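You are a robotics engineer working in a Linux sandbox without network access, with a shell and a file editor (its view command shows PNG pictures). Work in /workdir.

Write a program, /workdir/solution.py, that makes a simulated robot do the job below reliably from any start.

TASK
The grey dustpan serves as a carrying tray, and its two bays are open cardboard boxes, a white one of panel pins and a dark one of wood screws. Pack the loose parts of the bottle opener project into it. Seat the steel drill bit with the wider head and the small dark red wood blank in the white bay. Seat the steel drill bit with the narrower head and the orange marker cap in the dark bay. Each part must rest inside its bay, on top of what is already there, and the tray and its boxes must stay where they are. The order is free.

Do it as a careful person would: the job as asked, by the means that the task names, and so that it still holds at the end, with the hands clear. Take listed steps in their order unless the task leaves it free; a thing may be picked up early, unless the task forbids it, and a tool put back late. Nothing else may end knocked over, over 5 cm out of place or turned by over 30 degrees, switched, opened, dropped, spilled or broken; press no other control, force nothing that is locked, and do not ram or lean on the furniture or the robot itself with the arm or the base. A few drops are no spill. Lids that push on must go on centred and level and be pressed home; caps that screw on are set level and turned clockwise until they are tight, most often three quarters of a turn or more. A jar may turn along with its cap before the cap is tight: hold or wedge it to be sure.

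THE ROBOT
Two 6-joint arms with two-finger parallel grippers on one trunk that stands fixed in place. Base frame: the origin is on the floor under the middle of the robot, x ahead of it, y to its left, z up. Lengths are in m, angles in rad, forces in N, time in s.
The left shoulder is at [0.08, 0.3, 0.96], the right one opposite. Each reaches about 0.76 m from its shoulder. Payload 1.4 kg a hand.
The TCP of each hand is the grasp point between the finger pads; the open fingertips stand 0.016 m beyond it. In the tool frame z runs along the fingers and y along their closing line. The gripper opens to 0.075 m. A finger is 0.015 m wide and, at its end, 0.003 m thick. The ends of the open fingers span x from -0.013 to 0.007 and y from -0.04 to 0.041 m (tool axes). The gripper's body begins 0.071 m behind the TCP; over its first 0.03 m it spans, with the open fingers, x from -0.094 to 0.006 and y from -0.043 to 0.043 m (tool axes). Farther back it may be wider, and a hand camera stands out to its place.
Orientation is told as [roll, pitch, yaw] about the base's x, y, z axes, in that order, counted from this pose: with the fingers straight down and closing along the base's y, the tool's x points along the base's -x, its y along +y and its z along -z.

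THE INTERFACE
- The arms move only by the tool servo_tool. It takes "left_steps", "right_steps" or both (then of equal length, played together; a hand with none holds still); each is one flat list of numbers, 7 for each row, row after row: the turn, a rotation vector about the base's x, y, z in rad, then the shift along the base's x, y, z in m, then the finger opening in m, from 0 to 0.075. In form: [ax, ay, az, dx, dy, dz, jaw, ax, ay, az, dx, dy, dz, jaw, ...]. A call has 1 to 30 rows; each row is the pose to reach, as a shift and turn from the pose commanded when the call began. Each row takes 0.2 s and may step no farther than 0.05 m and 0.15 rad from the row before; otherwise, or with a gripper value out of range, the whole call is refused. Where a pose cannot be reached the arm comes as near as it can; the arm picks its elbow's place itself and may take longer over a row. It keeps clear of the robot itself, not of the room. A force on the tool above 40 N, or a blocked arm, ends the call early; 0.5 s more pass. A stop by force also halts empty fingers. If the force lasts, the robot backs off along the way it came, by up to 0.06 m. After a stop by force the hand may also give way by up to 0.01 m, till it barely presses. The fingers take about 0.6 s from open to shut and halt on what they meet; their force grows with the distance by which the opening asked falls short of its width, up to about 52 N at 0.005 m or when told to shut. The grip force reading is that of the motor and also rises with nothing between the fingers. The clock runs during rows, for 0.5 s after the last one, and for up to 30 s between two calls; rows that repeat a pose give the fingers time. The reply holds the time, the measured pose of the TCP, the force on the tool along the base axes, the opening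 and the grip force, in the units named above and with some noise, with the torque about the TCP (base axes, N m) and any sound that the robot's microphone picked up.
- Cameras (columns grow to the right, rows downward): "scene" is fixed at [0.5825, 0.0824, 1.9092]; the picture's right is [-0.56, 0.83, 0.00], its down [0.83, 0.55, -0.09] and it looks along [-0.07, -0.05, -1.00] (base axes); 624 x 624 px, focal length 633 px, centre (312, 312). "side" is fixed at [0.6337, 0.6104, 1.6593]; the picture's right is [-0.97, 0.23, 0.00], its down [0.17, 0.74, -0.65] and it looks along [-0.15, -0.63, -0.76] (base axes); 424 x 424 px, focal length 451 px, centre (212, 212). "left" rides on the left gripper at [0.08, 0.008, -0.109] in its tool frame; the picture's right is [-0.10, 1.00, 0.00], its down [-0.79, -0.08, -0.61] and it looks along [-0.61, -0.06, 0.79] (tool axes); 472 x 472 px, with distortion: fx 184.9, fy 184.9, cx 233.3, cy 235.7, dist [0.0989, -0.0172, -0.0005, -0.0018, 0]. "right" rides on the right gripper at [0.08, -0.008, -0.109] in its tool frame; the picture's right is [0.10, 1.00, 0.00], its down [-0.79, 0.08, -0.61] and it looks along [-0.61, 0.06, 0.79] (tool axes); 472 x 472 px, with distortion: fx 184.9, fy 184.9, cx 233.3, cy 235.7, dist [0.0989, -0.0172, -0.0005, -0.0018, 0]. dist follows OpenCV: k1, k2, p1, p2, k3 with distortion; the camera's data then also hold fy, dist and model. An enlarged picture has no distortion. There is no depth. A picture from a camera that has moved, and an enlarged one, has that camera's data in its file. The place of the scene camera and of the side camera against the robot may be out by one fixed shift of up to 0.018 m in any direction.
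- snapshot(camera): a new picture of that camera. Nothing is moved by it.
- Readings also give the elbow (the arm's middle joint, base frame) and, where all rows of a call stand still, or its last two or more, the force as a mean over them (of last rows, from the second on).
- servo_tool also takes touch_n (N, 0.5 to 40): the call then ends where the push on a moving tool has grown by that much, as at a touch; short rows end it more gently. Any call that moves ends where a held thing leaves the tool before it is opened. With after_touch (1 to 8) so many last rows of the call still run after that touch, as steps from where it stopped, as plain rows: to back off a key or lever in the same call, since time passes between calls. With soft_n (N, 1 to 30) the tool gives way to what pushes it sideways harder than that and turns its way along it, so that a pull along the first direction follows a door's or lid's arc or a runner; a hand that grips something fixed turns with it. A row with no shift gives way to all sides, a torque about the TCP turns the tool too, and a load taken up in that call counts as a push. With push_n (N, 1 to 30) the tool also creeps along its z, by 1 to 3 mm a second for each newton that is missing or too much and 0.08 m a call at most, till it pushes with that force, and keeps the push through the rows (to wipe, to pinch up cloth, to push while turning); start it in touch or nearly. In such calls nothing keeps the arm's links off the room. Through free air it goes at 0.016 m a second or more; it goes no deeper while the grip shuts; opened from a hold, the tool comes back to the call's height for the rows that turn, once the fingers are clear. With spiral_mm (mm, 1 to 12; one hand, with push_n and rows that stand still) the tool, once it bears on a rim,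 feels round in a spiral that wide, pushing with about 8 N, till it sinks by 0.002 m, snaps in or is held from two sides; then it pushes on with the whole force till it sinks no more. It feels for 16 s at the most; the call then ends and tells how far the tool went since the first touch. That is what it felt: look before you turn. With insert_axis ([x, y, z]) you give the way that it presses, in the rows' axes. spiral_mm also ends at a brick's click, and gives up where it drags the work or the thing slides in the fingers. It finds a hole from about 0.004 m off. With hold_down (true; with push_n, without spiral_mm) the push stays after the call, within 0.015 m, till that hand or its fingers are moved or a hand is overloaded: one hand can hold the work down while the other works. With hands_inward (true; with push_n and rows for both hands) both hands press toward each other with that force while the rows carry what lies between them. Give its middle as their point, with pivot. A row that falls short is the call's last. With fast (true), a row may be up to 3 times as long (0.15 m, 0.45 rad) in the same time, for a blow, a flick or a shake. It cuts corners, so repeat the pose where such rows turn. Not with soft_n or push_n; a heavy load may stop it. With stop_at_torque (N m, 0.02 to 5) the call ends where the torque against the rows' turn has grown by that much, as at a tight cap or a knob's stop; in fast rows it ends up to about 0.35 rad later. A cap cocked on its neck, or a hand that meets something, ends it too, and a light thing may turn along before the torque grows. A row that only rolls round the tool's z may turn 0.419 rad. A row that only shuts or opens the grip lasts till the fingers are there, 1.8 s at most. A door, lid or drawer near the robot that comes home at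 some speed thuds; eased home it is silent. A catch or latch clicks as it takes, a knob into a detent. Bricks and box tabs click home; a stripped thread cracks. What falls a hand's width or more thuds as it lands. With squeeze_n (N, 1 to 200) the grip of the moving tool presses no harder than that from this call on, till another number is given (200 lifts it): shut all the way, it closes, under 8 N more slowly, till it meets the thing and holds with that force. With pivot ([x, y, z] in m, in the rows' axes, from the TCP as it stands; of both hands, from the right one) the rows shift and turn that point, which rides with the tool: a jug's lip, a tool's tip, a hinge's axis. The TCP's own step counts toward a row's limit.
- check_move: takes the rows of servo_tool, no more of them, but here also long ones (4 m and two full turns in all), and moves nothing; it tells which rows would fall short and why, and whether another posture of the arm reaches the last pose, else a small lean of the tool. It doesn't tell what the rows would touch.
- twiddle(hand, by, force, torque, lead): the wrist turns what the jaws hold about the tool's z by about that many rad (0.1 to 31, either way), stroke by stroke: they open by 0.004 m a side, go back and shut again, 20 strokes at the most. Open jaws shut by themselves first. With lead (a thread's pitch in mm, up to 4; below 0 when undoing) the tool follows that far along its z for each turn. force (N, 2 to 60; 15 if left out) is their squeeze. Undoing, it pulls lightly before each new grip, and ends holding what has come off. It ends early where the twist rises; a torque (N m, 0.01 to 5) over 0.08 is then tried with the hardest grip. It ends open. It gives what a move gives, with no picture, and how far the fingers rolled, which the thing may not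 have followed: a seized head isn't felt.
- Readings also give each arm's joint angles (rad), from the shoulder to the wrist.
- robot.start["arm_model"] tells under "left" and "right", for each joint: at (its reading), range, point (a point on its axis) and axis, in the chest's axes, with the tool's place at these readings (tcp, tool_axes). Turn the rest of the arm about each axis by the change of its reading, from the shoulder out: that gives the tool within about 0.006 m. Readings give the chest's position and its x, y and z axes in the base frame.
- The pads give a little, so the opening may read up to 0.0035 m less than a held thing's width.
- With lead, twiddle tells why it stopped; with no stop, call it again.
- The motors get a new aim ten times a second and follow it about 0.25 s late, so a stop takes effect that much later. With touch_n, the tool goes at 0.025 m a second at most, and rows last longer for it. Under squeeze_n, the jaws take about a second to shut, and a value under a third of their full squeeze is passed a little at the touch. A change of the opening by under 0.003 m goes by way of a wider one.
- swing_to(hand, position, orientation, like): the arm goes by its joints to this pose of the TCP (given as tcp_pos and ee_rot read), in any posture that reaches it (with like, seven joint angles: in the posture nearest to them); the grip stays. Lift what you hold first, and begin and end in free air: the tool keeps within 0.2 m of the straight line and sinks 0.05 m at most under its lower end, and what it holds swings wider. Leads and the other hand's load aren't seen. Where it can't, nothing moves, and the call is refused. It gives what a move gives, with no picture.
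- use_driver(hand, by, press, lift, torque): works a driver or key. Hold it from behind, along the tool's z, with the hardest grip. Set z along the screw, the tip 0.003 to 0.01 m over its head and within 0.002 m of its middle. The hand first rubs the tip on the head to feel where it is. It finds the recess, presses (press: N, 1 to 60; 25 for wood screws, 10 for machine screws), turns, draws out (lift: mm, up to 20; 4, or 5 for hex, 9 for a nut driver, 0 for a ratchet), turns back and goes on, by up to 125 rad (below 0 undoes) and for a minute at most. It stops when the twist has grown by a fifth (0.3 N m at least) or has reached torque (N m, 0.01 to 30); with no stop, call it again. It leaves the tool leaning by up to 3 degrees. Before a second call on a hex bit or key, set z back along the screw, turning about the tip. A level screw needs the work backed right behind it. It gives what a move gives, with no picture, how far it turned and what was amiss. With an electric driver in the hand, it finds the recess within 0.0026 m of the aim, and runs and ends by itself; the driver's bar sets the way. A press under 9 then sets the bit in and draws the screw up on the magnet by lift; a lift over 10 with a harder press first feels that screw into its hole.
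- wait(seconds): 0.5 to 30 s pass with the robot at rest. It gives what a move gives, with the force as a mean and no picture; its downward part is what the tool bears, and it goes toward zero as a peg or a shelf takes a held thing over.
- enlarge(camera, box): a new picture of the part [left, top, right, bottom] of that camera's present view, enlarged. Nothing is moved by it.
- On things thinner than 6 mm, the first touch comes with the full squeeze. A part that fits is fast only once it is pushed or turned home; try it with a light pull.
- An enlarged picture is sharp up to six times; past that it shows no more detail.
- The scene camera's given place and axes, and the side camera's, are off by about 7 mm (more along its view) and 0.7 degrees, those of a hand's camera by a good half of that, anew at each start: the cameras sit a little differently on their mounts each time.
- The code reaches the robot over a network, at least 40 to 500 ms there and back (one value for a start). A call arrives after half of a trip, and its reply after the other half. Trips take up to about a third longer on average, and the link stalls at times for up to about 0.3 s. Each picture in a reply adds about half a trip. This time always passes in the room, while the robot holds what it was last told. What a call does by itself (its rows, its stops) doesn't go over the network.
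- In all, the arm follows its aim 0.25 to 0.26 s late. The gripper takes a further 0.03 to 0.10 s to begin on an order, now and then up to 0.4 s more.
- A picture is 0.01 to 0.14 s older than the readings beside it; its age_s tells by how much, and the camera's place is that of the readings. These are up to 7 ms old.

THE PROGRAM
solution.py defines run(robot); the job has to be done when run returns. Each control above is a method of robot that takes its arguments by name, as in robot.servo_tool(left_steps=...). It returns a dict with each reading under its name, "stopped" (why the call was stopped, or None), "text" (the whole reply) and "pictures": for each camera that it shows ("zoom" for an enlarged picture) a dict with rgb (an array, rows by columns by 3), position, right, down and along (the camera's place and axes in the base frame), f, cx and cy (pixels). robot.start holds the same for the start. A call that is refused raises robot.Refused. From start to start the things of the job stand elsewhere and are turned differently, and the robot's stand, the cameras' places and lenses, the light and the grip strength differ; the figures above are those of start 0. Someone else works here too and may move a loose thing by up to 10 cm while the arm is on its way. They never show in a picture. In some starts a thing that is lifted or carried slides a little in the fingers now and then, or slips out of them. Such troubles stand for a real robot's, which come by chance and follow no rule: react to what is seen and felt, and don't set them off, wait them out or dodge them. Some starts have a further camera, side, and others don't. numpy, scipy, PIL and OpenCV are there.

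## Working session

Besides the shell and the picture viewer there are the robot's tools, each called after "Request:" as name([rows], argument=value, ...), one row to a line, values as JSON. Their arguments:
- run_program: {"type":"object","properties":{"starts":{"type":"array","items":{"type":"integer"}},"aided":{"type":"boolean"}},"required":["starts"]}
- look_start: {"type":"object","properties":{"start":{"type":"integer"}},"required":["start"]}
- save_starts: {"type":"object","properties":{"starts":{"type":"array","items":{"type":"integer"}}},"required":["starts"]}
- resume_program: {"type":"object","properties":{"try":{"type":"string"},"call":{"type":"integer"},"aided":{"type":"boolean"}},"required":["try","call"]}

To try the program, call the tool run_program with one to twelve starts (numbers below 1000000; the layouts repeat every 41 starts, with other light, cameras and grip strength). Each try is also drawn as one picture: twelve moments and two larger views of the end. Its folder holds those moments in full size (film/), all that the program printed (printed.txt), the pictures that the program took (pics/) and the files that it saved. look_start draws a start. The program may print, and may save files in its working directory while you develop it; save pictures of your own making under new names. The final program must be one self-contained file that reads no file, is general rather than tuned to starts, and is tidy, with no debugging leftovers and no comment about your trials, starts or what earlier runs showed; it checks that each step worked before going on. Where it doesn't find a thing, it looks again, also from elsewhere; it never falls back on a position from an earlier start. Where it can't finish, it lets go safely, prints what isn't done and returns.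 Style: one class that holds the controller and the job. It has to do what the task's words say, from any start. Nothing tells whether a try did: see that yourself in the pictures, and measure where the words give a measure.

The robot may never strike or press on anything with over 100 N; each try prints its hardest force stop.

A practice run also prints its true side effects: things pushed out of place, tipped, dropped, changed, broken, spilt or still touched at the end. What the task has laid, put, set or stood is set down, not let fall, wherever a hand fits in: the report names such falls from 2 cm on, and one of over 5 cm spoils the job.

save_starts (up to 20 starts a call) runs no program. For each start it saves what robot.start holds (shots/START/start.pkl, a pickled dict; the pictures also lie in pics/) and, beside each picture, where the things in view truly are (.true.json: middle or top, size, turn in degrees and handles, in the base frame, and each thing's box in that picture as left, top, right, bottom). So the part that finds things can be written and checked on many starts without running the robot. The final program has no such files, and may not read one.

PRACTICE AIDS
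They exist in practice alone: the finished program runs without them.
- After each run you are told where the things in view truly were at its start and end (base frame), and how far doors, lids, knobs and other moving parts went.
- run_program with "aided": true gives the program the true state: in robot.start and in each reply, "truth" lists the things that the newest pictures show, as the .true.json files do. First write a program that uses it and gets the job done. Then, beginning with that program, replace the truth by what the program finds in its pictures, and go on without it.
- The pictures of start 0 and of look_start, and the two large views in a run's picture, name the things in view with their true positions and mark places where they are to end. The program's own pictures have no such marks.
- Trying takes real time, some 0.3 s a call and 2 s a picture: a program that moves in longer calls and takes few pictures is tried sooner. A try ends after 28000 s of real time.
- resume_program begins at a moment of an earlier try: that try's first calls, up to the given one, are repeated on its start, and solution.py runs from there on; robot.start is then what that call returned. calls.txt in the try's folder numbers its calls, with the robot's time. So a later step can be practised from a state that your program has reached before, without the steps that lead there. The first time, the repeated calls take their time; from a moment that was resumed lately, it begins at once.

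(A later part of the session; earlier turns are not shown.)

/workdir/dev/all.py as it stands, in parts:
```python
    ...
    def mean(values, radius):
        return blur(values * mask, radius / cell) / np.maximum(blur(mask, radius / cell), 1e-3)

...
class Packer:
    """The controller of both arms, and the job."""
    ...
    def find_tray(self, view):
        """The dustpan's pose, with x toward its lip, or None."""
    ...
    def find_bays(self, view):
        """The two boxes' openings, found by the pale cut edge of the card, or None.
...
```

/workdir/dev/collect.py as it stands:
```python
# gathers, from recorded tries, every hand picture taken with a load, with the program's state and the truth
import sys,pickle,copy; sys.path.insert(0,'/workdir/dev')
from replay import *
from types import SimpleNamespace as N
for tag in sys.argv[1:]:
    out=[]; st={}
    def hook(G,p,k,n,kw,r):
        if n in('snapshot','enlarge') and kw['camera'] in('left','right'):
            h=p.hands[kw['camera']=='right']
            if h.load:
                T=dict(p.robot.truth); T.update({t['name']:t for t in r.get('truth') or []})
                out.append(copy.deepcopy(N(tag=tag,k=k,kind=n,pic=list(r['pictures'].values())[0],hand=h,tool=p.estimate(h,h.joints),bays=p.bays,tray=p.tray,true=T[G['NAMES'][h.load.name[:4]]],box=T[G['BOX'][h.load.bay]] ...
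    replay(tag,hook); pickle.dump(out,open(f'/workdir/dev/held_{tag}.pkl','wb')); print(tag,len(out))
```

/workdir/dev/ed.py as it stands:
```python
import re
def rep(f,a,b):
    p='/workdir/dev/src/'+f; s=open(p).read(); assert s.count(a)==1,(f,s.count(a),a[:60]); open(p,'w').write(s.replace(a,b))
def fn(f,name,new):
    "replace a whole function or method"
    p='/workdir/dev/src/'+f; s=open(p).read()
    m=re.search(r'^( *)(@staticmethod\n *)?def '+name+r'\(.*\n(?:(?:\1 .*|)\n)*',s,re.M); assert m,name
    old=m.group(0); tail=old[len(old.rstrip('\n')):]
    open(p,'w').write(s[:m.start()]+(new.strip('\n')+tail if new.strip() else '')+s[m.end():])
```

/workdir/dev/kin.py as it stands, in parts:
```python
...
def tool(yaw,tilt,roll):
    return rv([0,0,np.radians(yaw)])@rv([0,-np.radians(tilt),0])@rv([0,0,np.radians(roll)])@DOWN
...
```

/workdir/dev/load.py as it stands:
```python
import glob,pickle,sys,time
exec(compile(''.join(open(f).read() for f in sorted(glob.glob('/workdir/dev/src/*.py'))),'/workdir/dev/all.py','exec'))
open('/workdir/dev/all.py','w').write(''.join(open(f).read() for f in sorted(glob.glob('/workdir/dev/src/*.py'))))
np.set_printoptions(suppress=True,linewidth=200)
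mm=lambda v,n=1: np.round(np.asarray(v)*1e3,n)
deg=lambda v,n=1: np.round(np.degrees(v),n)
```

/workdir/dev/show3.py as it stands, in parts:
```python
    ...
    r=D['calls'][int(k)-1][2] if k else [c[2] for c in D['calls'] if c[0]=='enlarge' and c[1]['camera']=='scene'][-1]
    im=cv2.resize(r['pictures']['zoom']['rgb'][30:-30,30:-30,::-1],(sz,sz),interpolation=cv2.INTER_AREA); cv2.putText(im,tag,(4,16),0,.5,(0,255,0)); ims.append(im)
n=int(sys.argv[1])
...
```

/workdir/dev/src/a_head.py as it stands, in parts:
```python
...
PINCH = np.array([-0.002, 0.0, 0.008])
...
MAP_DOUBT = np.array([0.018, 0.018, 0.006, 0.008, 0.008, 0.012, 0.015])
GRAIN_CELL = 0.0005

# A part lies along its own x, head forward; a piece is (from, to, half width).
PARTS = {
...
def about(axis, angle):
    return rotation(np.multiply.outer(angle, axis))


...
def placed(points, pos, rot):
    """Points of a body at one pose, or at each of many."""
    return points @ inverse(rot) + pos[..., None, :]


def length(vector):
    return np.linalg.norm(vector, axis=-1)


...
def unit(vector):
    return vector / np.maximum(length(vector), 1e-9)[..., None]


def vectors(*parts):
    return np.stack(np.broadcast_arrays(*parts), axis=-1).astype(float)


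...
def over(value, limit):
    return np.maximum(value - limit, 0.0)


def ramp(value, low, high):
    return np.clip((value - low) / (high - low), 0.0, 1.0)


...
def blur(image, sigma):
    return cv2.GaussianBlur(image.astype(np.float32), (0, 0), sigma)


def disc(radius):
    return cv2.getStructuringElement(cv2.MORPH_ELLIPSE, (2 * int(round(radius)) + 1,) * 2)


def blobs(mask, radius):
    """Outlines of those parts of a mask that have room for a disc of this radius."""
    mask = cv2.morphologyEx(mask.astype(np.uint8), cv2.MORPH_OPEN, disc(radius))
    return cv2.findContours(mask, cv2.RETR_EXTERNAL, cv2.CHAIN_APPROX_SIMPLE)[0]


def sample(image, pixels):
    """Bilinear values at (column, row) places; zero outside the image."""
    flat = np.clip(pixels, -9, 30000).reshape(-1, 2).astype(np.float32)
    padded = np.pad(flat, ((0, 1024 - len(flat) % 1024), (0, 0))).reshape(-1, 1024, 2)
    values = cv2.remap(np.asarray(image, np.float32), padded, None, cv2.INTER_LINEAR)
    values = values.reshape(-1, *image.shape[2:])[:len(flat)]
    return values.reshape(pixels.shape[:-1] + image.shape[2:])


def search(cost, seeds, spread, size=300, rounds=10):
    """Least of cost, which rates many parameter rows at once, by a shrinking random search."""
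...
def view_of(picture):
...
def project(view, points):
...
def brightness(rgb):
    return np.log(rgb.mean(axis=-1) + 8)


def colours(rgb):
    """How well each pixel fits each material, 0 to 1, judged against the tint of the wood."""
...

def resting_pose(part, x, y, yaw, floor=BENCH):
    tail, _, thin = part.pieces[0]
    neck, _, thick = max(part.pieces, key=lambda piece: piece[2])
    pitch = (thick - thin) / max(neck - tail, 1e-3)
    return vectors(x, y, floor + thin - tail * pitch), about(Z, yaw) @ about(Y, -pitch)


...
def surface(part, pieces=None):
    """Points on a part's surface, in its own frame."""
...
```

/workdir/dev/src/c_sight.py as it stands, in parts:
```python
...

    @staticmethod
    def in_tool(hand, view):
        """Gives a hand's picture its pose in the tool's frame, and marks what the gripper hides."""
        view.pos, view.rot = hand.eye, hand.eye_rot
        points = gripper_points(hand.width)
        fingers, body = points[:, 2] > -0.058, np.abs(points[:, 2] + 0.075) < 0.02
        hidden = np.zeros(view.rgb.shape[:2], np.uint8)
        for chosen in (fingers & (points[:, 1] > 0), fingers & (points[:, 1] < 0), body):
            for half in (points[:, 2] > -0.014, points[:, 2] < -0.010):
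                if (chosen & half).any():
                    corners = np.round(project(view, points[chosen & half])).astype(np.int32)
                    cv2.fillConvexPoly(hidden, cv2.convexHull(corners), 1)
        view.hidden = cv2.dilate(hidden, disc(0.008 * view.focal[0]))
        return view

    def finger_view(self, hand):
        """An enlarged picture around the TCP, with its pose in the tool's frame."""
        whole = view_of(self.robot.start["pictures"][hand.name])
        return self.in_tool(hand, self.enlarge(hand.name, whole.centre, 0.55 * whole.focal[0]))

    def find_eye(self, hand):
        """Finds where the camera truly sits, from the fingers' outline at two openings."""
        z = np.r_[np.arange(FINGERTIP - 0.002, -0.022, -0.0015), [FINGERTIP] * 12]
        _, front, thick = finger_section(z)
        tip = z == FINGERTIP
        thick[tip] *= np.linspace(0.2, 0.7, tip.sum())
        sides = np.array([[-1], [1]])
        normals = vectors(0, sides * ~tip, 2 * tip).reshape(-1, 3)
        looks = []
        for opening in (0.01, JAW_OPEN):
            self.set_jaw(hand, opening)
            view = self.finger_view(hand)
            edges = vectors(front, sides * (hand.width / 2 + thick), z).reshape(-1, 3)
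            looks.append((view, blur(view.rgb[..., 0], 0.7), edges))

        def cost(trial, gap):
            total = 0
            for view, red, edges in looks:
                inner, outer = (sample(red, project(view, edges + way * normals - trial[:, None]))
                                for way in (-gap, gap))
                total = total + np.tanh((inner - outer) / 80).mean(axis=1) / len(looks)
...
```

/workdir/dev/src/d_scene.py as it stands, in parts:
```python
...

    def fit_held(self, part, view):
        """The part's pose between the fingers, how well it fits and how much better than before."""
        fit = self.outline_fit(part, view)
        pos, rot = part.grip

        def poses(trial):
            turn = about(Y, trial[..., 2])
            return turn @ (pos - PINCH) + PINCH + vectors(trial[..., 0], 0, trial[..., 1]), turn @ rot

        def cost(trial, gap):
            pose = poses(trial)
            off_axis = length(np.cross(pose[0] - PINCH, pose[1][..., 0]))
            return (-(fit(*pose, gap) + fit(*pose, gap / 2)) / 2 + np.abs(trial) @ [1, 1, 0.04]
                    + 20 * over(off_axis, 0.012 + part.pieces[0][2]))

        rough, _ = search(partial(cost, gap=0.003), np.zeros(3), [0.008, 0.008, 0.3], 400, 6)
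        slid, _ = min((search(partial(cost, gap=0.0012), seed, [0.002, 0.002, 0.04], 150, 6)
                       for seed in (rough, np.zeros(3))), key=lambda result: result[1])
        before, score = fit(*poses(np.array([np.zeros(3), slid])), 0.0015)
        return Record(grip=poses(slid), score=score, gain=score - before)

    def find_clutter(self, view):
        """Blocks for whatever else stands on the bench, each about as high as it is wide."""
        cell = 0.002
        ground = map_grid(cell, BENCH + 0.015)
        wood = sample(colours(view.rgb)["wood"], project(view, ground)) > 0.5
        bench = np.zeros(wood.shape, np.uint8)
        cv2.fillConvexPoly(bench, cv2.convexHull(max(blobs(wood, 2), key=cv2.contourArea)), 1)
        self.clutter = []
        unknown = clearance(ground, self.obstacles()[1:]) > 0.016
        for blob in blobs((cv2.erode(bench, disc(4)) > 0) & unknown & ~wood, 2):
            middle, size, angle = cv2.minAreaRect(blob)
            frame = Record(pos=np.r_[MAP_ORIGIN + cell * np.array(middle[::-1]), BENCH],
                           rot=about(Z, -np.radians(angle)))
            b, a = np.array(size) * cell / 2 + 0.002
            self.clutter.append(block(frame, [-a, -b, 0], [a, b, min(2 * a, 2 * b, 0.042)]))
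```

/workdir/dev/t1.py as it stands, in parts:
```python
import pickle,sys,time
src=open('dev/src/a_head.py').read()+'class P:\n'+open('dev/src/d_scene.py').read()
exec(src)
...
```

View /workdir/dev/t.png

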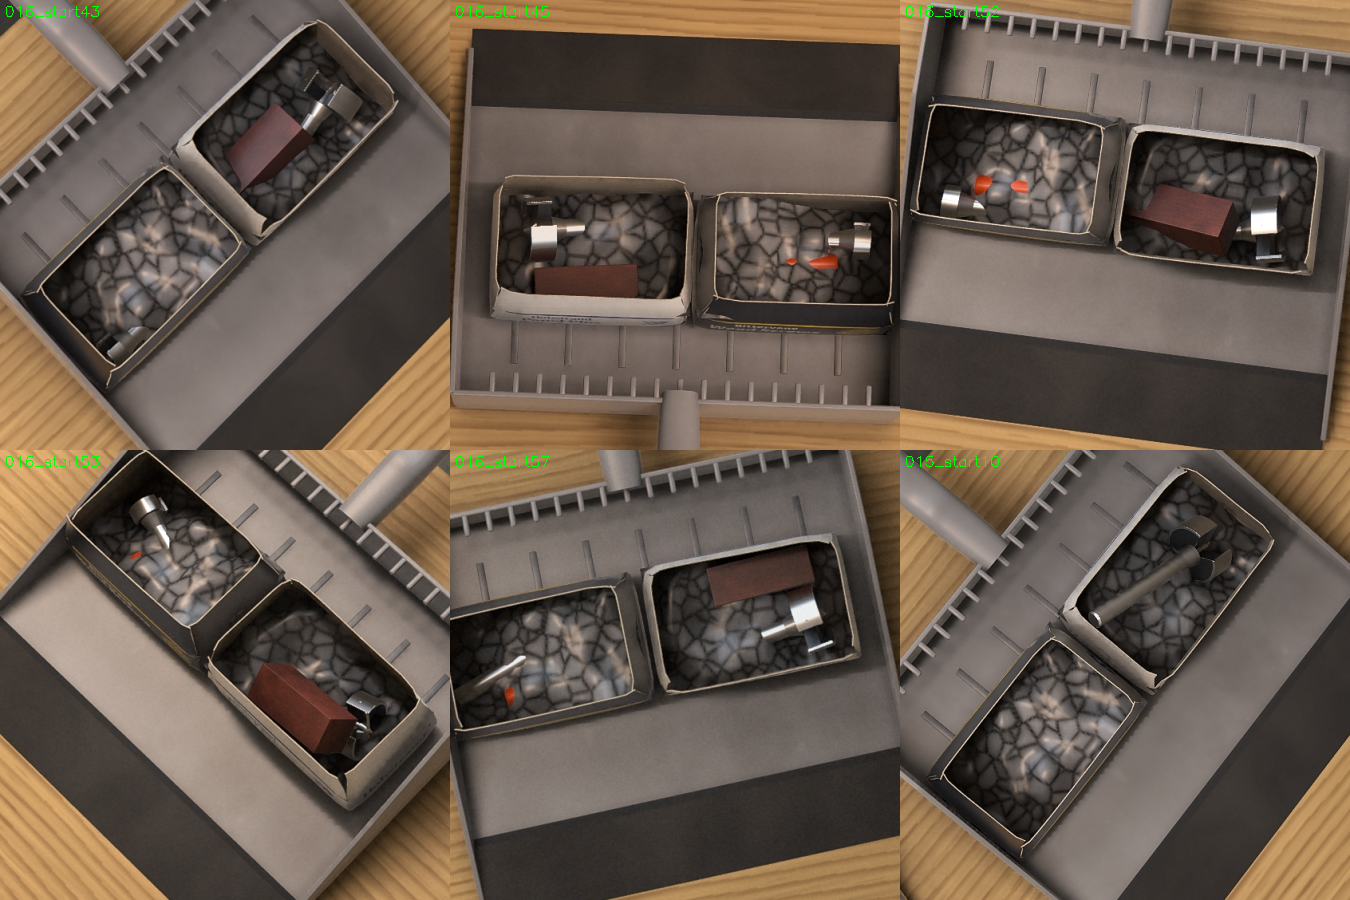

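```bash
cd /workdir; (python dev/collect.py 016_start43 016_start45 016_start49 016_start52 & python dev/collect.py 016_start53 016_start54 016_start57 016_start58; wait) 2>&1 | tr '\n' ' '
cd dev; python - <<'EOF'
from ed import *
rep('a_head.py','def resting_pose(','''def edge_field(rgb):
    """Each pixel's edge direction, doubled so that it doesn't matter which side is darker."""
    down, right = np.gradient(np.log(blur(rgb, 0.9) + 12), axis=(0, 1))
    doubled = ((right + 1j * down) ** 2).sum(axis=-1)
    return vectors(doubled.real, doubled.imag) / (np.abs(doubled)[..., None] + 0.006)


def resting_pose(''')
fn('d_scene.py','fit_held','''
    @staticmethod
    def mark_edges(part, view):
        """The edges that a part shows in a picture of the fingers, as places on the part."""
        inside = np.zeros(view.hidden.shape, np.uint8)
        for piece in part.pieces:
            paint(inside, project(view, placed(surface(part, [piece]), *part.grip)))
        wood = cv2.erode(colours(view.rgb)["wood"], disc(2))
        field = edge_field(view.rgb)
        rows, columns = np.nonzero(cv2.dilate(inside, disc(0.02 * view.focal[0]))
                                   * (length(field) > 0.45 + 0.35 * wood))
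        rays = unit(np.c_[(np.c_[columns, rows] - view.centre) / view.focal, np.ones(len(rows))])
        skin = (placed(surface(part), *part.grip) - view.pos) @ view.rot
        depths = rays @ skin.T
        nearest = (np.sqrt(over(length(skin) ** 2, depths ** 2)) + 0.15 * depths).argmin(axis=1)
        points = view.pos + rays @ view.rot.T * length(skin[nearest])[:, None]
        free = np.flatnonzero((view.hidden[rows, columns] == 0) | (points[:, 0] > 0.010))
        free = np.random.default_rng(0).permutation(free)[:600]
        return Record(points=(points[free] - part.grip[0]) @ part.grip[1],
                      edges=field[rows[free], columns[free]])

    @staticmethod
    def fit_held(part, view):
        """The pose between the fingers in which a part's marked edges fit best, and how well."""
        field = edge_field(view.rgb)
        pos, rot = part.grip

        def poses(trial):
            turn = about(Y, trial[..., 2])
            return turn @ (pos - PINCH) + PINCH + vectors(trial[..., 0], 0, trial[..., 1]), turn @ rot

        def cost(trial, image):
            found = sample(image, project(view, placed(part.marks.points, *poses(trial))))
            fit = (found * part.marks.edges).sum(axis=(1, 2)) / (part.marks.edges ** 2).sum()
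            return np.abs(trial) @ [2, 2, 0.05] - fit

        soft = partial(cost, image=blur(field, 2.5))
        seeds = [search(soft, [0, 0, turn], [0.005, 0.005, 0.2], 300, 5)[0] for turn in (-0.4, 0, 0.4)]
        slid, least = min((search(partial(cost, image=field), seed, [0.002, 0.002, 0.04], 100, 8)
                           for seed in [*seeds, np.zeros(3)]), key=lambda result: result[1])
        return Record(grip=poses(slid), score=-least, slid=slid)
''')
rep('a_head.py','def sample(','''def paint(mask, pixels):
    """Fills the hull of these places in a mask."""
    cv2.fillConvexPoly(mask, cv2.convexHull(np.round(pixels).astype(np.int32)), 1)


def sample(''')
rep('c_sight.py','''                    corners = np.round(project(view, points[chosen & half])).astype(np.int32)
                    cv2.fillConvexPoly(hidden, cv2.convexHull(corners), 1)
''','''                    paint(hidden, project(view, points[chosen & half]))
''')
rep('d_scene.py','cv2.fillConvexPoly(bench, cv2.convexHull(max(blobs(wood, 2), key=cv2.contourArea)), 1)','paint(bench, max(blobs(wood, 2), key=cv2.contourArea))')
EOF
cat > t25.py <<'EOF'
from load import *
ims=[]
for f in sorted(glob.glob('held_01[56]*.pkl')+glob.glob('held_01[7-9]*.pkl')):
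    S=[s for s in pickle.load(open(f,'rb')) if s.kind=='enlarge' and s.hand.load.name[:4]==sys.argv[1]]
    if not S: continue
    print(f[14:-4].rjust(2),end=' '); part=S[0].hand.load; t=time.time()
    for i,s in enumerate(S):
        v=Packer.in_tool(s.hand,view_of(s.pic))
        if i==0: part.marks=Packer.mark_edges(part,v); print(len(part.marks.points),end=' '); g=part.grip
        else:
            r=Packer.fit_held(part,v); g=r.grip; tilt=90+deg(np.arcsin((s.tool.rot@g[1])[2,0]))
            print('| %.2f %.1f %.1f %.0f'%(r.score,*mm(r.slid[:2]),deg(r.slid[2]))+(' e%.0f'%(tilt-s.true['tilt']))*(len(part.pieces)>1),end=' ')
        if i in(0,3):
            im=v.rgb[...,::-1].astype('u1').copy(); uv=np.clip(np.round(project(v,placed(part.marks.points,*g))).astype(int),0,471); im[uv[:,1],uv[:,0]]=(0,255,0); ims.append(im[70:330,136:336])
    print()
ims=ims[-16:]; cv2.imwrite('t_%s.png'%sys.argv[1],np.vstack([np.hstack(ims[:8]),np.hstack(ims[8:])])); print((time.time()-t)/4)
EOF
(python t25.py wide >/tmp/a & python t25.py narr >/tmp/b; wait; cat /tmp/a /tmp/b)
```

```text
016_start43 28 016_start45 28 016_start49 28 016_start52 28 016_start53 28 016_start54 28 016_start57 28 016_start58 28 10 600 | 0.87 0.0 0.0 0 e1 | 0.65 -0.1 1.2 -1 e1 | 0.53 -0.0 1.4 -1 e1 | 0.22 -0.1 -5.4 45 e48 
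15 600 | 0.86 0.0 0.0 0 e1 | 0.79 0.0 0.0 0 e1 | 0.73 0.0 0.0 0 e1 | 0.70 0.0 0.0 0 e1 
19 600 | 0.80 0.0 0.0 0 e6 | 0.73 0.0 0.0 0 e4 | 0.69 0.0 0.0 0 e4 | 0.63 0.0 0.0 0 e4 
 5 600 | 0.87 0.0 0.0 0 e11 | 0.82 0.0 0.0 0 e7 | 0.71 0.0 0.0 0 e7 | 0.67 0.0 0.0 0 e7 
 6 600 | 0.82 0.0 0.0 0 e3 | 0.75 0.0 0.0 0 e2 | 0.58 -0.0 1.9 -0 e3 | 0.55 0.3 1.8 0 e3 
 9 600 | 0.59 0.1 1.7 -2 e9 | 0.59 0.6 2.0 -1 e8 | 0.58 0.6 1.2 -2 e7 | 0.55 0.2 1.3 -3 e7 
43 600 | 0.87 0.0 0.0 0 e7 | 0.81 0.0 0.0 0 e5 | 0.73 0.0 0.0 0 e5 | 0.71 0.0 0.0 0 e6 
45 600 | 0.84 0.0 0.0 0 e7 | 0.82 0.0 0.0 0 e5 | 0.76 0.0 0.0 0 e5 | 0.73 0.0 0.0 0 e5 
49 600 | 0.87 0.0 0.0 0 e9 | 0.50 2.1 3.9 -0 e16 | 0.36 3.3 4.4 -1 e20 | 0.25 2.3 3.5 0 e21 
52 600 | 0.85 0.0 0.0 0 e1 | 0.52 0.9 2.6 1 e3 | 0.51 0.5 2.1 -1 e2 | 0.52 0.6 1.7 -1 e2 
53 600 | 0.88 0.0 0.0 0 e7 | 0.80 0.0 0.0 0 e4 | 0.73 0.0 0.0 0 e4 | 0.69 0.0 0.0 0 e4 
54 600 | 0.89 0.0 0.0 0 e5 | 0.86 0.0 0.0 0 e4 | 0.79 0.0 0.0 0 e4 | 0.71 0.0 0.0 0 e4 
57 600 | 0.81 0.0 0.0 0 e2 | 0.71 0.0 0.0 0 e1 | 0.66 0.0 0.0 0 e1 | 0.62 0.1 0.0 0 e1 
58 600 | 0.89 0.0 0.0 0 e10 | 0.82 0.0 0.0 0 e6 | 0.74 0.0 0.0 0 e6 | 0.70 0.0 0.0 0 e6 
0.3836238384246826
10 600 | 0.78 0.0 0.0 0 e-0 | 0.65 0.0 0.0 0 e-1 | 0.68 0.0 0.0 0 e0 | 0.55 0.0 0.0 0 e0 
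15 600 | 0.78 0.0 0.0 0 e-1 | 0.67 0.0 0.0 0 e-0 | 0.64 0.0 0.0 0 e-1 | 0.57 0.0 0.0 0 e-0 
19 600 | 0.78 0.0 0.0 0 e-1 | 0.63 0.0 0.0 0 e-0 | 0.60 0.1 -0.0 0 e-0 | 0.58 0.0 0.0 0 e-1 
 5 600 | 0.80 0.0 0.0 0 e0 | 0.65 0.0 0.0 0 e0 | 0.63 0.0 0.0 0 e0 | 0.54 0.0 0.0 0 e-1 
 6 600 | 0.76 0.0 0.0 0 e-0 | 0.65 0.0 0.0 0 e0 | 0.66 0.0 0.0 0 e0 | 0.45 -0.0 -0.0 0 e0 
 9 600 | 0.76 0.0 0.0 0 e0 | 0.69 0.0 0.0 0 e-0 | 0.71 0.0 0.0 0 e-0 | 0.54 0.0 0.0 0 e0 
43 600 | 0.72 0.0 0.0 0 e0 | 0.60 0.0 0.0 0 e0 | 0.60 0.0 0.0 0 e-1 | 0.50 0.0 0.0 0 e0 
45 600 | 0.77 0.0 0.0 0 e-0 | 0.63 0.0 0.0 0 e-0 | 0.65 0.0 0.0 0 e-0 | 0.60 0.0 0.0 0 e0 
49 600 | 0.76 0.0 0.0 0 e-0 | 0.68 0.0 0.0 0 e0 | 0.68 0.0 0.0 0 e-0 | 0.55 0.0 0.0 0 e-1 
52 600 | 0.79 0.0 0.0 0 e-0 | 0.63 0.0 0.0 0 e0 | 0.62 0.0 0.0 0 e-1 | 0.59 0.0 0.0 0 e-1 
53 600 | 0.75 0.0 0.0 0 e-1 | 0.67 0.0 0.0 0 e0 | 0.64 0.0 0.0 0 e-0 | 0.54 0.0 0.0 0 e-0 
54 600 | 0.72 0.0 0.0 0 e-0 | 0.64 0.0 0.0 0 e1 | 0.60 0.0 0.0 0 e1 | 0.56 0.0 0.0 0 e0 
57 600 | 0.77 0.0 0.0 0 e0 | 0.68 0.0 0.0 0 e1 | 0.70 0.0 0.0 0 e1 | 0.60 0.0 0.0 0 e0 
58 600 | 0.79 0.0 0.0 0 e-0 | 0.72 0.0 0.0 0 e-0 | 0.67 0.0 0.0 0 e0 | 0.58 -0.3 -0.4 -1 e-1 
0.3460814356803894
```

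View /workdir/dev/t_wide.png

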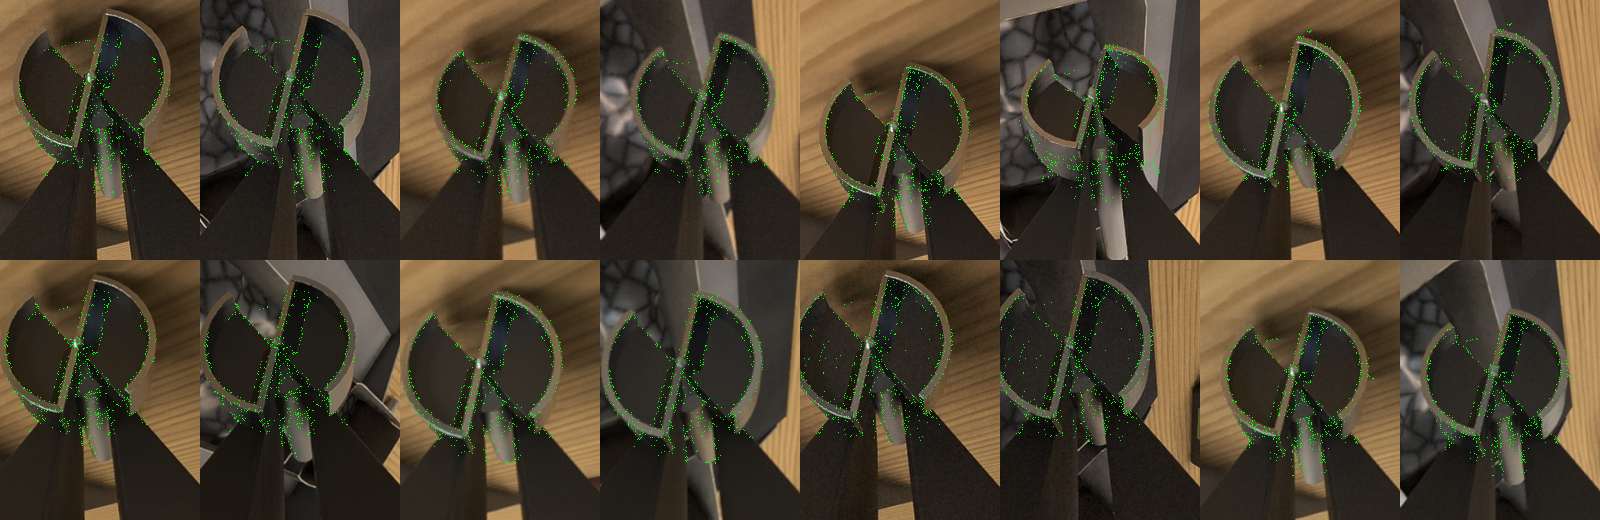

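```bash
cd /workdir/dev; cat > t26.py <<'EOF'
from load import *
for f in sorted(glob.glob('held_01[56]*.pkl')):
    S=[s for s in pickle.load(open(f,'rb')) if s.kind=='enlarge' and s.hand.load.name[:4]==sys.argv[1]]
    print(f[14:-4].rjust(2),end=' ')
    for s in S[:4]:
        g=s.hand.load.grip; tilt=90+deg(np.arcsin((s.tool.rot@g[1])[2,0]))
        rel=np.array(s.true['centre'])-np.array(s.box['centre'])*[1,1,0]+s.bays[s.hand.load.bay].pos*[1,1,0]
        print('| w%.1f t%d e%.0f (%.0f %.0f)'%(mm(s.hand.width),s.true['tilt'],tilt-s.true['tilt'],*mm(((rel-s.tool.pos)@s.tool.rot-g[0])@g[1])[::2]),end=' ')
    print()
print({k:v for k,v in S[0].true.items()})
EOF
python t26.py wide
```

```text
10 | w8.6 t99 e1 (-5 0) | w8.6 t96 e1 (-6 -2) | w8.6 t66 e2 (-4 -2) | w8.6 t66 e2 (-4 -3) 
15 | w8.7 t98 e2 (-1 -1) | w8.7 t97 e1 (-0 -1) | w8.7 t110 e1 (-0 -4) | w8.7 t109 e1 (-2 -2) 
19 | w9.0 t93 e7 (-1 2) | w9.0 t91 e6 (-0 2) | w9.0 t107 e4 (2 2) | w9.0 t107 e4 (-1 1) 
 5 | w8.7 t89 e11 (4 4) | w8.7 t87 e11 (4 3) | w8.7 t104 e7 (5 2) | w8.7 t104 e7 (-0 2) 
 6 | w8.8 t97 e3 (-3 1) | w8.8 t95 e3 (-3 -2) | w8.8 t110 e2 (-2 0) | w8.8 t109 e3 (-5 -2) 
 9 | w9.0 t92 e8 (3 3) | w9.0 t87 e11 (3 3) | w9.0 t105 e9 (4 2) | w9.0 t106 e8 (-2 3) 
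43 | w8.9 t93 e7 (5 1) | w8.9 t90 e7 (4 -0) | w8.9 t107 e5 (3 2) | w8.9 t108 e5 (5 0) 
45 | w8.6 t93 e7 (-0 3) | w8.6 t92 e7 (-0 2) | w8.6 t106 e5 (2 1) | w8.6 t106 e5 (-2 1) 
49 | w9.0 t90 e10 (-1 4) | w9.0 t88 e9 (-1 4) | w9.0 t98 e16 (-0 4) | w9.0 t94 e21 (2 4) 
52 | w8.6 t98 e2 (-7 0) | w8.6 t97 e1 (-7 1) | w8.6 t109 e2 (-4 -1) | w8.6 t109 e2 (-6 -1) 
53 | w8.9 t93 e7 (2 2) | w8.9 t91 e7 (2 1) | w8.9 t107 e4 (3 2) | w8.9 t107 e4 (3 -0) 
54 | w8.8 t95 e5 (-2 2) | w8.8 t93 e5 (-2 0) | w8.8 t109 e4 (-2 1) | w8.8 t110 e4 (-3 0) 
57 | w8.7 t98 e2 (-1 0) | w8.7 t97 e2 (-1 -2) | w8.7 t108 e1 (-1 -0) | w8.7 t108 e1 (1 -3) 
58 | w9.0 t90 e10 (2 4) | w9.0 t89 e10 (3 3) | w9.0 t105 e6 (3 0) | w9.0 t105 e6 (2 2) 
{'name': '35 mm Forstner bit', 'centre': [0.534, 0.109, 0.917], 'size': [0.035, 0.035, 0.091], 'yaw': -121.0, 'tilt': 90, 'foot_top_z': [0.895, 0.938]}
```

```bash
cd /workdir/dev; python - <<'EOF'
from ed import *
fn('d_scene.py','mark_edges','''
    @staticmethod
    def mark_edges(part, view):
        """The edges that a part shows in a picture of the fingers, as places on the part."""
        inside = np.zeros(view.hidden.shape, np.uint8)
        for piece in part.pieces:
            paint(inside, project(view, placed(surface(part, [piece]), *part.grip)))
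        wood = cv2.erode(colours(view.rgb)["wood"], disc(2))
        field = edge_field(view.rgb)
        strong = cv2.dilate(inside, disc(0.02 * view.focal[0])) * (length(field) > 0.45 + wood / 3)
        rows, columns = np.random.default_rng(0).permutation(np.argwhere(strong))[:800].T
        rays = unit(np.c_[(np.c_[columns, rows] - view.centre) / view.focal, np.ones(len(rows))])
        body = np.vstack([surface(part) * [1, share, share] for share in np.linspace(0.1, 1, 8)])
        body = (placed(body, *part.grip) - view.pos) @ view.rot
        depths = rays @ body.T
        aside = np.sqrt(over(length(body) ** 2, depths ** 2))
        nearest = body[(over(aside, 0.002) + 0.15 * depths).argmin(axis=1)]
        points = view.pos + rays @ view.rot.T * length(nearest)[:, None]
        free = (view.hidden[rows, columns] == 0) | (points[:, 0] > 0.010)
        return Record(points=(points[free] - part.grip[0]) @ part.grip[1],
                      edges=field[rows[free], columns[free]])
''')
rep('d_scene.py','@ [2, 2, 0.05] - fit','@ [8, 8, 0.1] - fit')
EOF
(python t25.py wide >/tmp/a; python t25.py mark >/tmp/c ) & python t25.py wood >/tmp/b; wait; grep -E '^(10| 6| 9|49|52)' /tmp/a; cat /tmp/b /tmp/c | sed 's/ -*0.0 -*0.0 -*0 / /g'
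```

```text
10 668 | 0.83 0.0 0.0 0 e1 | 0.66 0.0 0.8 -1 e2 | 0.53 0.0 1.1 -1 e1 | 0.18 1.0 -0.0 36 e39 
 6 796 | 0.81 0.0 0.0 0 e3 | 0.76 0.0 0.0 0 e2 | 0.57 0.4 1.6 0 e3 | 0.53 0.6 1.4 0 e3 
 9 800 | 0.58 0.0 1.9 -2 e9 | 0.57 -0.4 0.8 -4 e6 | 0.56 -0.0 1.2 -3 e6 | 0.54 -0.0 0.8 -3 e6 
49 799 | 0.88 0.0 0.0 0 e9 | 0.44 1.2 0.9 -4 e13 | 0.35 -1.4 -0.0 -18 e5 | 0.22 0.0 2.2 -4 e18 
52 796 | 0.86 0.0 0.0 0 e1 | 0.51 0.2 1.0 -2 e1 | 0.49 0.1 0.8 -3 e1 | 0.45 0.0 -0.0 -4 e0 
10 714 | 0.91 | 0.76 | 0.71 | 0.18 -0.2 -0.5 47 
 5 718 | 0.81 | 0.68 | 0.64 | 0.56 0.7 1.2 -0 
 6 799 | 0.80 | 0.77 | 0.63 | 0.00 -0.0 -0.0 5 
43 621 | 0.88 | 0.65 | 0.66 | 0.58 -0.1 -0.2 -0 
45 578 | 0.92 | 0.94 | 1.04 | 0.64 
49 555 | 0.93 | 0.89 | 0.86 | 0.53 -0.0 0.0 -1 
52 684 | 0.86 | 0.69 | 0.60 0.6 -1.2 -0 | 0.63 0.6 -1.3 -0 
53 655 | 0.94 | 0.84 | 0.69 | 0.74 -0.0 -0.1 0 
54 668 | 0.92 | 0.84 | 0.69 | 0.70 -0.2 -0.4 0 
57 565 | 0.70 | 0.62 | 0.65 -0.5 0.0 -3 | 0.39 0.1 0.3 -0 
58 488 | 0.99 | 0.98 | 1.00 | 0.60 
0.2887728214263916
10 517 | 0.87 -0.6 1.0 -1 | 0.71 -0.5 0.6 0 | 0.74 | 0.50 -1.0 -0.1 3 
15 647 | 0.93 | 0.84 -0.0 1.4 69 | 0.78 | 0.28 3.9 3.8 -72 
19 441 | 0.89 | 0.68 | 0.72 | 0.63 -0.0 0.3 1 
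 5 427 | 0.89 | 0.64 -1.2 5.9 1 | 0.68 -0.8 5.2 2 | 0.45 -0.0 3.5 4 
 6 467 | 0.82 | 0.67 | 0.71 | 0.59 -0.0 -0.2 -1 
 9 523 | 0.73 | 0.61 | 0.63 | 0.57 -0.1 -0.5 -0 
43 489 | 0.77 | 0.68 | 0.70 0.1 0.2 1 | 0.46 -1.0 -0.0 5 
45 492 | 0.82 | 0.68 | 0.66 | 0.56 -0.2 0.0 -1 
49 547 | 0.81 | 0.76 | 0.77 -0.0 -0.6 -1 | 0.59 -0.6 0.0 0 
52 516 | 0.81 | 0.64 | 0.68 | 0.57 -0.2 0.0 -1 
53 561 | 0.70 | 0.59 | 0.63 | 0.42 -0.1 -0.2 -1 
54 540 | 0.77 | 0.67 | 0.70 | 0.53 -0.2 -0.0 -1 
57 524 | 0.87 | 0.76 | 0.78 | 0.69 -0.0 -0.5 -1 
58 522 | 0.87 | 0.75 | 0.88 -0.1 -0.1 0 | 0.69 -0.2 -0.3 -0 
0.3760572075843811
```

```bash
cd /workdir/dev; python - <<'EOF'
from ed import *
rep('d_scene.py','''        return Record(points=(points[free] - part.grip[0]) @ part.grip[1],
                      edges=field[rows[free], columns[free]])''','''        edges = field[rows[free], columns[free]]
        lengthwise = edges[:, :1] > 0.3
        weights = np.where(lengthwise, 1.05 - lengthwise.mean(), lengthwise.mean())
        return Record(points=(points[free] - part.grip[0]) @ part.grip[1],
                      edges=edges * weights / (edges ** 2 * weights).sum())''')
rep('d_scene.py','''            fit = (found * part.marks.edges).sum(axis=(1, 2)) / (part.marks.edges ** 2).sum()
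            return np.abs(trial) @ [8, 8, 0.1] - fit''','''            return np.abs(trial) @ [8, 8, 0.15] - (found * part.marks.edges).sum(axis=(1, 2))''')
EOF
sed -i 's/ims=ims\[-16:\]/ims=ims[:16]/' t25.py
(python t25.py wide >/tmp/a; python t25.py mark >/tmp/c ) & python t25.py wood >/tmp/b; wait; grep -E '^(10| 6| 9|49|52)' /tmp/a; cat /tmp/b /tmp/c | sed -E 's/ -?0\.[0-6] -?0\.[0-6] -?[01] / /g'
```

```text
10 668 | 0.83 -0.0 -0.0 -0 e1 | 0.64 -0.0 1.0 -1 e2 | 0.51 0.0 1.1 -1 e1 | 0.10 0.0 -0.0 21 e25 
 6 796 | 0.81 0.0 0.0 0 e3 | 0.74 0.0 0.0 0 e2 | 0.55 0.4 1.7 0 e3 | 0.51 0.5 1.3 -0 e3 
 9 800 | 0.56 0.0 1.8 -2 e9 | 0.55 -0.5 0.7 -4 e6 | 0.53 -0.0 1.0 -3 e6 | 0.52 -0.1 0.8 -3 e6 
49 799 | 0.88 0.0 0.0 0 e9 | 0.42 1.4 1.4 -3 e13 | 0.32 -1.4 0.0 -19 e5 | 0.20 0.0 2.6 -3 e18 
52 796 | 0.85 0.0 0.0 0 e1 | 0.49 0.3 1.3 -2 e1 | 0.48 0.2 1.1 -2 e1 | 0.44 0.8 2.3 -0 e2 
10 714 | 0.91 | 0.76 | 0.72 | 0.13 
 5 718 | 0.83 | 0.69 | 0.64 | 0.55 0.6 1.1 -0 
 6 799 | 0.81 | 0.77 | 0.66 | -0.01 -0.0 0.0 5 
43 621 | 0.88 | 0.69 | 0.69 | 0.59 
45 578 | 0.92 | 0.90 -0.6 1.1 0 | 0.98 | 0.31 
49 555 | 0.92 | 0.91 | 0.87 | 0.31 
52 684 | 0.86 | 0.69 | 0.61 0.6 -1.2 -0 | 0.63 0.6 -1.3 0 
53 655 | 0.94 | 0.85 | 0.69 | 0.73 
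54 668 | 0.92 | 0.84 | 0.70 | 0.70 
57 565 | 0.55 | 0.50 | 0.51 -0.5 0.0 -2 | 0.24 3.0 0.0 -0 
58 488 | 0.95 | 0.87 | 0.93 | 0.32 
0.39066624641418457
10 517 | 0.87 | 0.69 | 0.71 | 0.46 -0.5 -0.0 2 
15 647 | 0.97 | 0.82 | 0.90 2.5 -4.0 -8 | 0.25 -1.0 -16.5 8 
19 441 | 0.89 | 0.68 | 0.72 | 0.63 
 5 427 | 0.89 | 0.64 -1.4 6.1 1 | 0.68 -0.8 5.3 2 | 0.45 -0.0 3.5 4 
 6 467 | 0.82 | 0.67 | 0.72 | 0.59 
 9 523 | 0.72 | 0.61 | 0.63 | 0.58 
43 489 | 0.77 | 0.68 | 0.69 | 0.45 -1.1 -0.0 4 
45 492 | 0.82 | 0.68 | 0.66 | 0.55 
49 547 | 0.81 | 0.76 | 0.77 | 0.58 
52 516 | 0.81 | 0.64 | 0.68 | 0.57 
53 561 | 0.70 | 0.59 | 0.64 | 0.42 
54 540 | 0.77 | 0.67 | 0.70 | 0.53 
57 524 | 0.87 | 0.77 | 0.78 | 0.69 
58 522 | 0.87 | 0.75 | 0.88 | 0.68 
0.28598809242248535
```

View /workdir/dev/t_mark.png

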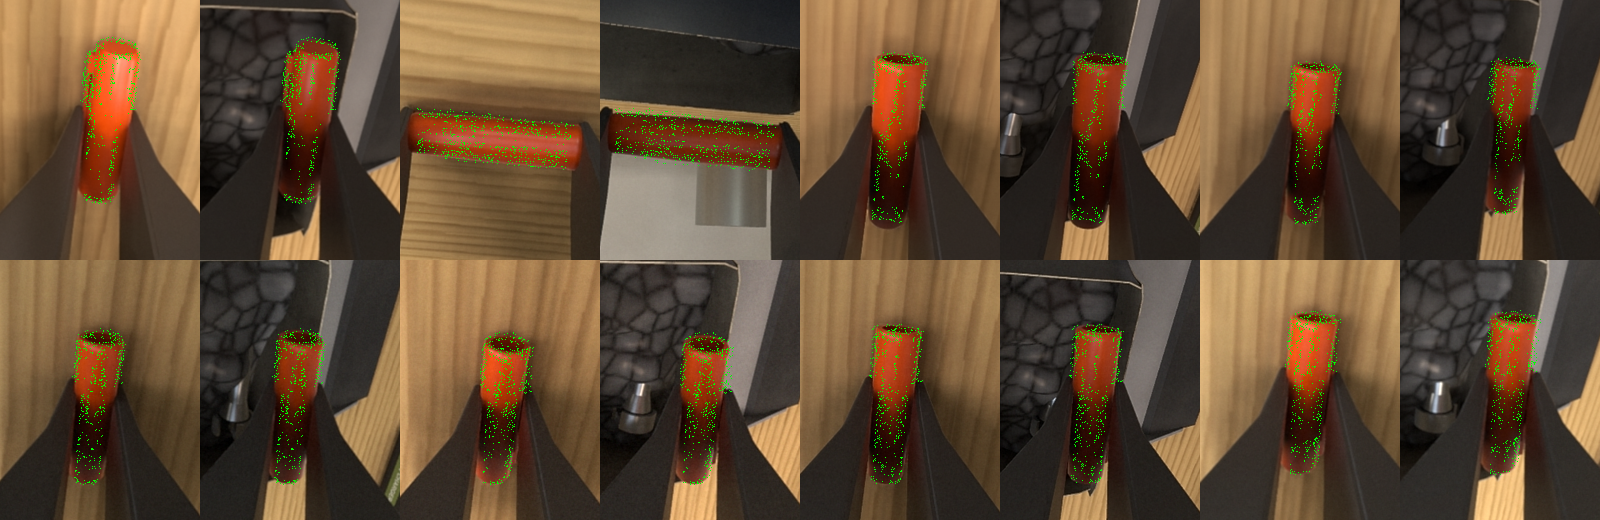

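```bash
cd /workdir/dev; python - <<'EOF'
from ed import *
rep('a_head.py','GRAIN_CELL = 0.0005\n','GRAIN_CELL = 0.0005\nRELIEF_CELL = 0.001\n')
rep('a_head.py','def edge_field(','''def changes(view, before):
    """How much each pixel differs, 0 to 1, from an earlier picture; small shifts don't count."""
    now, then = (brightness(blur(each.rgb, 0.8)) for each in (view, before))
    now -= np.median(now - then)
    least, difference = np.full(now.shape, np.inf), np.zeros(now.shape)
    for shift in np.ndindex(13, 13):
        shifted = np.roll(then, np.subtract(shift, 6), (0, 1))
        misfit = cv2.blur(np.minimum(np.abs(now - shifted), 0.2), (41, 41))
        slack = (cv2.dilate(shifted, disc(1)) - cv2.erode(shifted, disc(1))) / 3
        difference = np.where(misfit < least, over(np.abs(now - shifted), slack), difference)
        least = np.minimum(least, misfit)
    return ramp(blur(np.minimum(difference, 0.25), 1.5), 0.05, 0.13)


def edge_field(''')
EOF
cat > t27.py <<'EOF'
from load import *
ims=[]
for tag in sys.argv[1:]:
    D=pickle.load(open(f'../runs/{tag}/rec.pkl','rb')); C=D['calls']; P=Packer(Record(start=D['start']))
    V=[(view_of(C[i-1][2]['pictures']['scene']),view_of(c[2]['pictures']['zoom'])) for i,c in enumerate(C) if c[0]=='enlarge' and c[1]==C[3][1]]
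    out=''
    for i,(w,v) in enumerate(V):
        t=P.find_tray(w)
        if i==0: P.tray=t
        b=P.find_bays(v)
        if i==0: b0=b
        else: out+=' | %s %s %s'%(mm(t.pos-P.tray.pos)[:2],*[mm(b[n].pos-b0[n].pos)[:2] for n in b])
        if i and len(ims)<12:
            c=changes(v,V[i-1][1]); im=v.rgb[...,::-1].copy(); im[...,1]=np.maximum(im[...,1],c*255); ims.append(cv2.resize(im[40:-40,40:-40].astype('u1'),(380,380),interpolation=cv2.INTER_AREA))
    print(tag[9:],' '.join(out.split()))
cv2.imwrite('t.png',np.vstack([np.hstack(ims[i:i+4]) for i in range(0,len(ims),4)]))
EOF
time python t27.py 015_start10 016_start52 016_start54 016_start43 016_start45 016_start49 016_start53 016_start57 016_start58
```

```text
10 | [ 0. -0.] [0. 0.] [-0.3 0.1] | [-0.1 -0.1] [0. 0.] [ 0.5 -0.2] | [-0.1 0. ] [0. 0.] [ 0.5 -0.2] | [-0. -0.2] [0. 0.] [ 0.5 -0.2]
52 | [-0. -0.1] [0. 0.] [ 0.3 -1.3] | [ 0. -0.] [ 0.1 -0. ] [ 1.3 -1.2] | [-0.1 0.1] [ 0.1 -0. ] [ 1.3 -1.2] | [-0. 0.] [ 0.1 -0. ] [ 1.3 -1.2]
54 | [ 0. -0.2] [0. 0.] [-2.8 -0.1] | [-0.1 -0.3] [0. 0.] [-2.8 -0.1] | [0.1 0. ] [0. 0.] [-2.8 -0.1] | [ 0.1 -0.2] [0. 0.] [-2.8 -0.1]
43 | [ 0. -0.1] [0. 0.] [0. 0.] | [0.1 0. ] [0. 0.] [0. 0.] | [0. 0.1] [0. 0.] [0. 0.] | [0.1 0. ] [0. 0.] [0. 0.]
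45 | [0.1 0.2] [0. 0.] [ 0.1 -0. ] | [0.1 0.1] [ 0. -0.5] [ 0.1 -1.5] | [0. 0.1] [ 0. -0.5] [ 0.1 -1.5] | [0.1 0.1] [ 0. -0.5] [ 0.1 -1.5]
49 | [0.1 0. ] [0. 0.] [-0.5 -0.1] | [0.1 0. ] [0. 0.] [-0.5 -0.1] | [0.1 0.1] [0. 0.] [-0.5 -0.1] | [0.1 0.1] [0. 0.] [-0.5 -0.1]
53 | [0. 0.] [0. 0.] [-0.1 -0. ] | [-13.1 16.1] [0. 0.] [-0.2 -0. ] | [-13. 15.7] [0. 0.] [-0.2 -0. ] | [-13. 16.2] [0. 0.] [-0.2 -0. ]
57 | [0.2 0. ] [0. 0.] [0.1 0. ] | [-7.6 0.3] [0. 0.] [0.2 1. ] | [-0.3 0.1] [0. 0.] [0.2 1. ] | [ 0.3 -0. ] [0.1 0. ] [0.2 1. ]
58 | [-0. -0.1] [0. 0.] [ 0.7 -0. ] | [ 0.1 -0.1] [0. 0.] [ 0.7 -0. ] | [-0. -0.1] [0. 0.] [ 0.7 -0. ] | [ 0. -0.1] [0. 0.] [ 0.7 -0. ]
real	1m1.234s
user	1m1.164s
sys	0m2.053s
```

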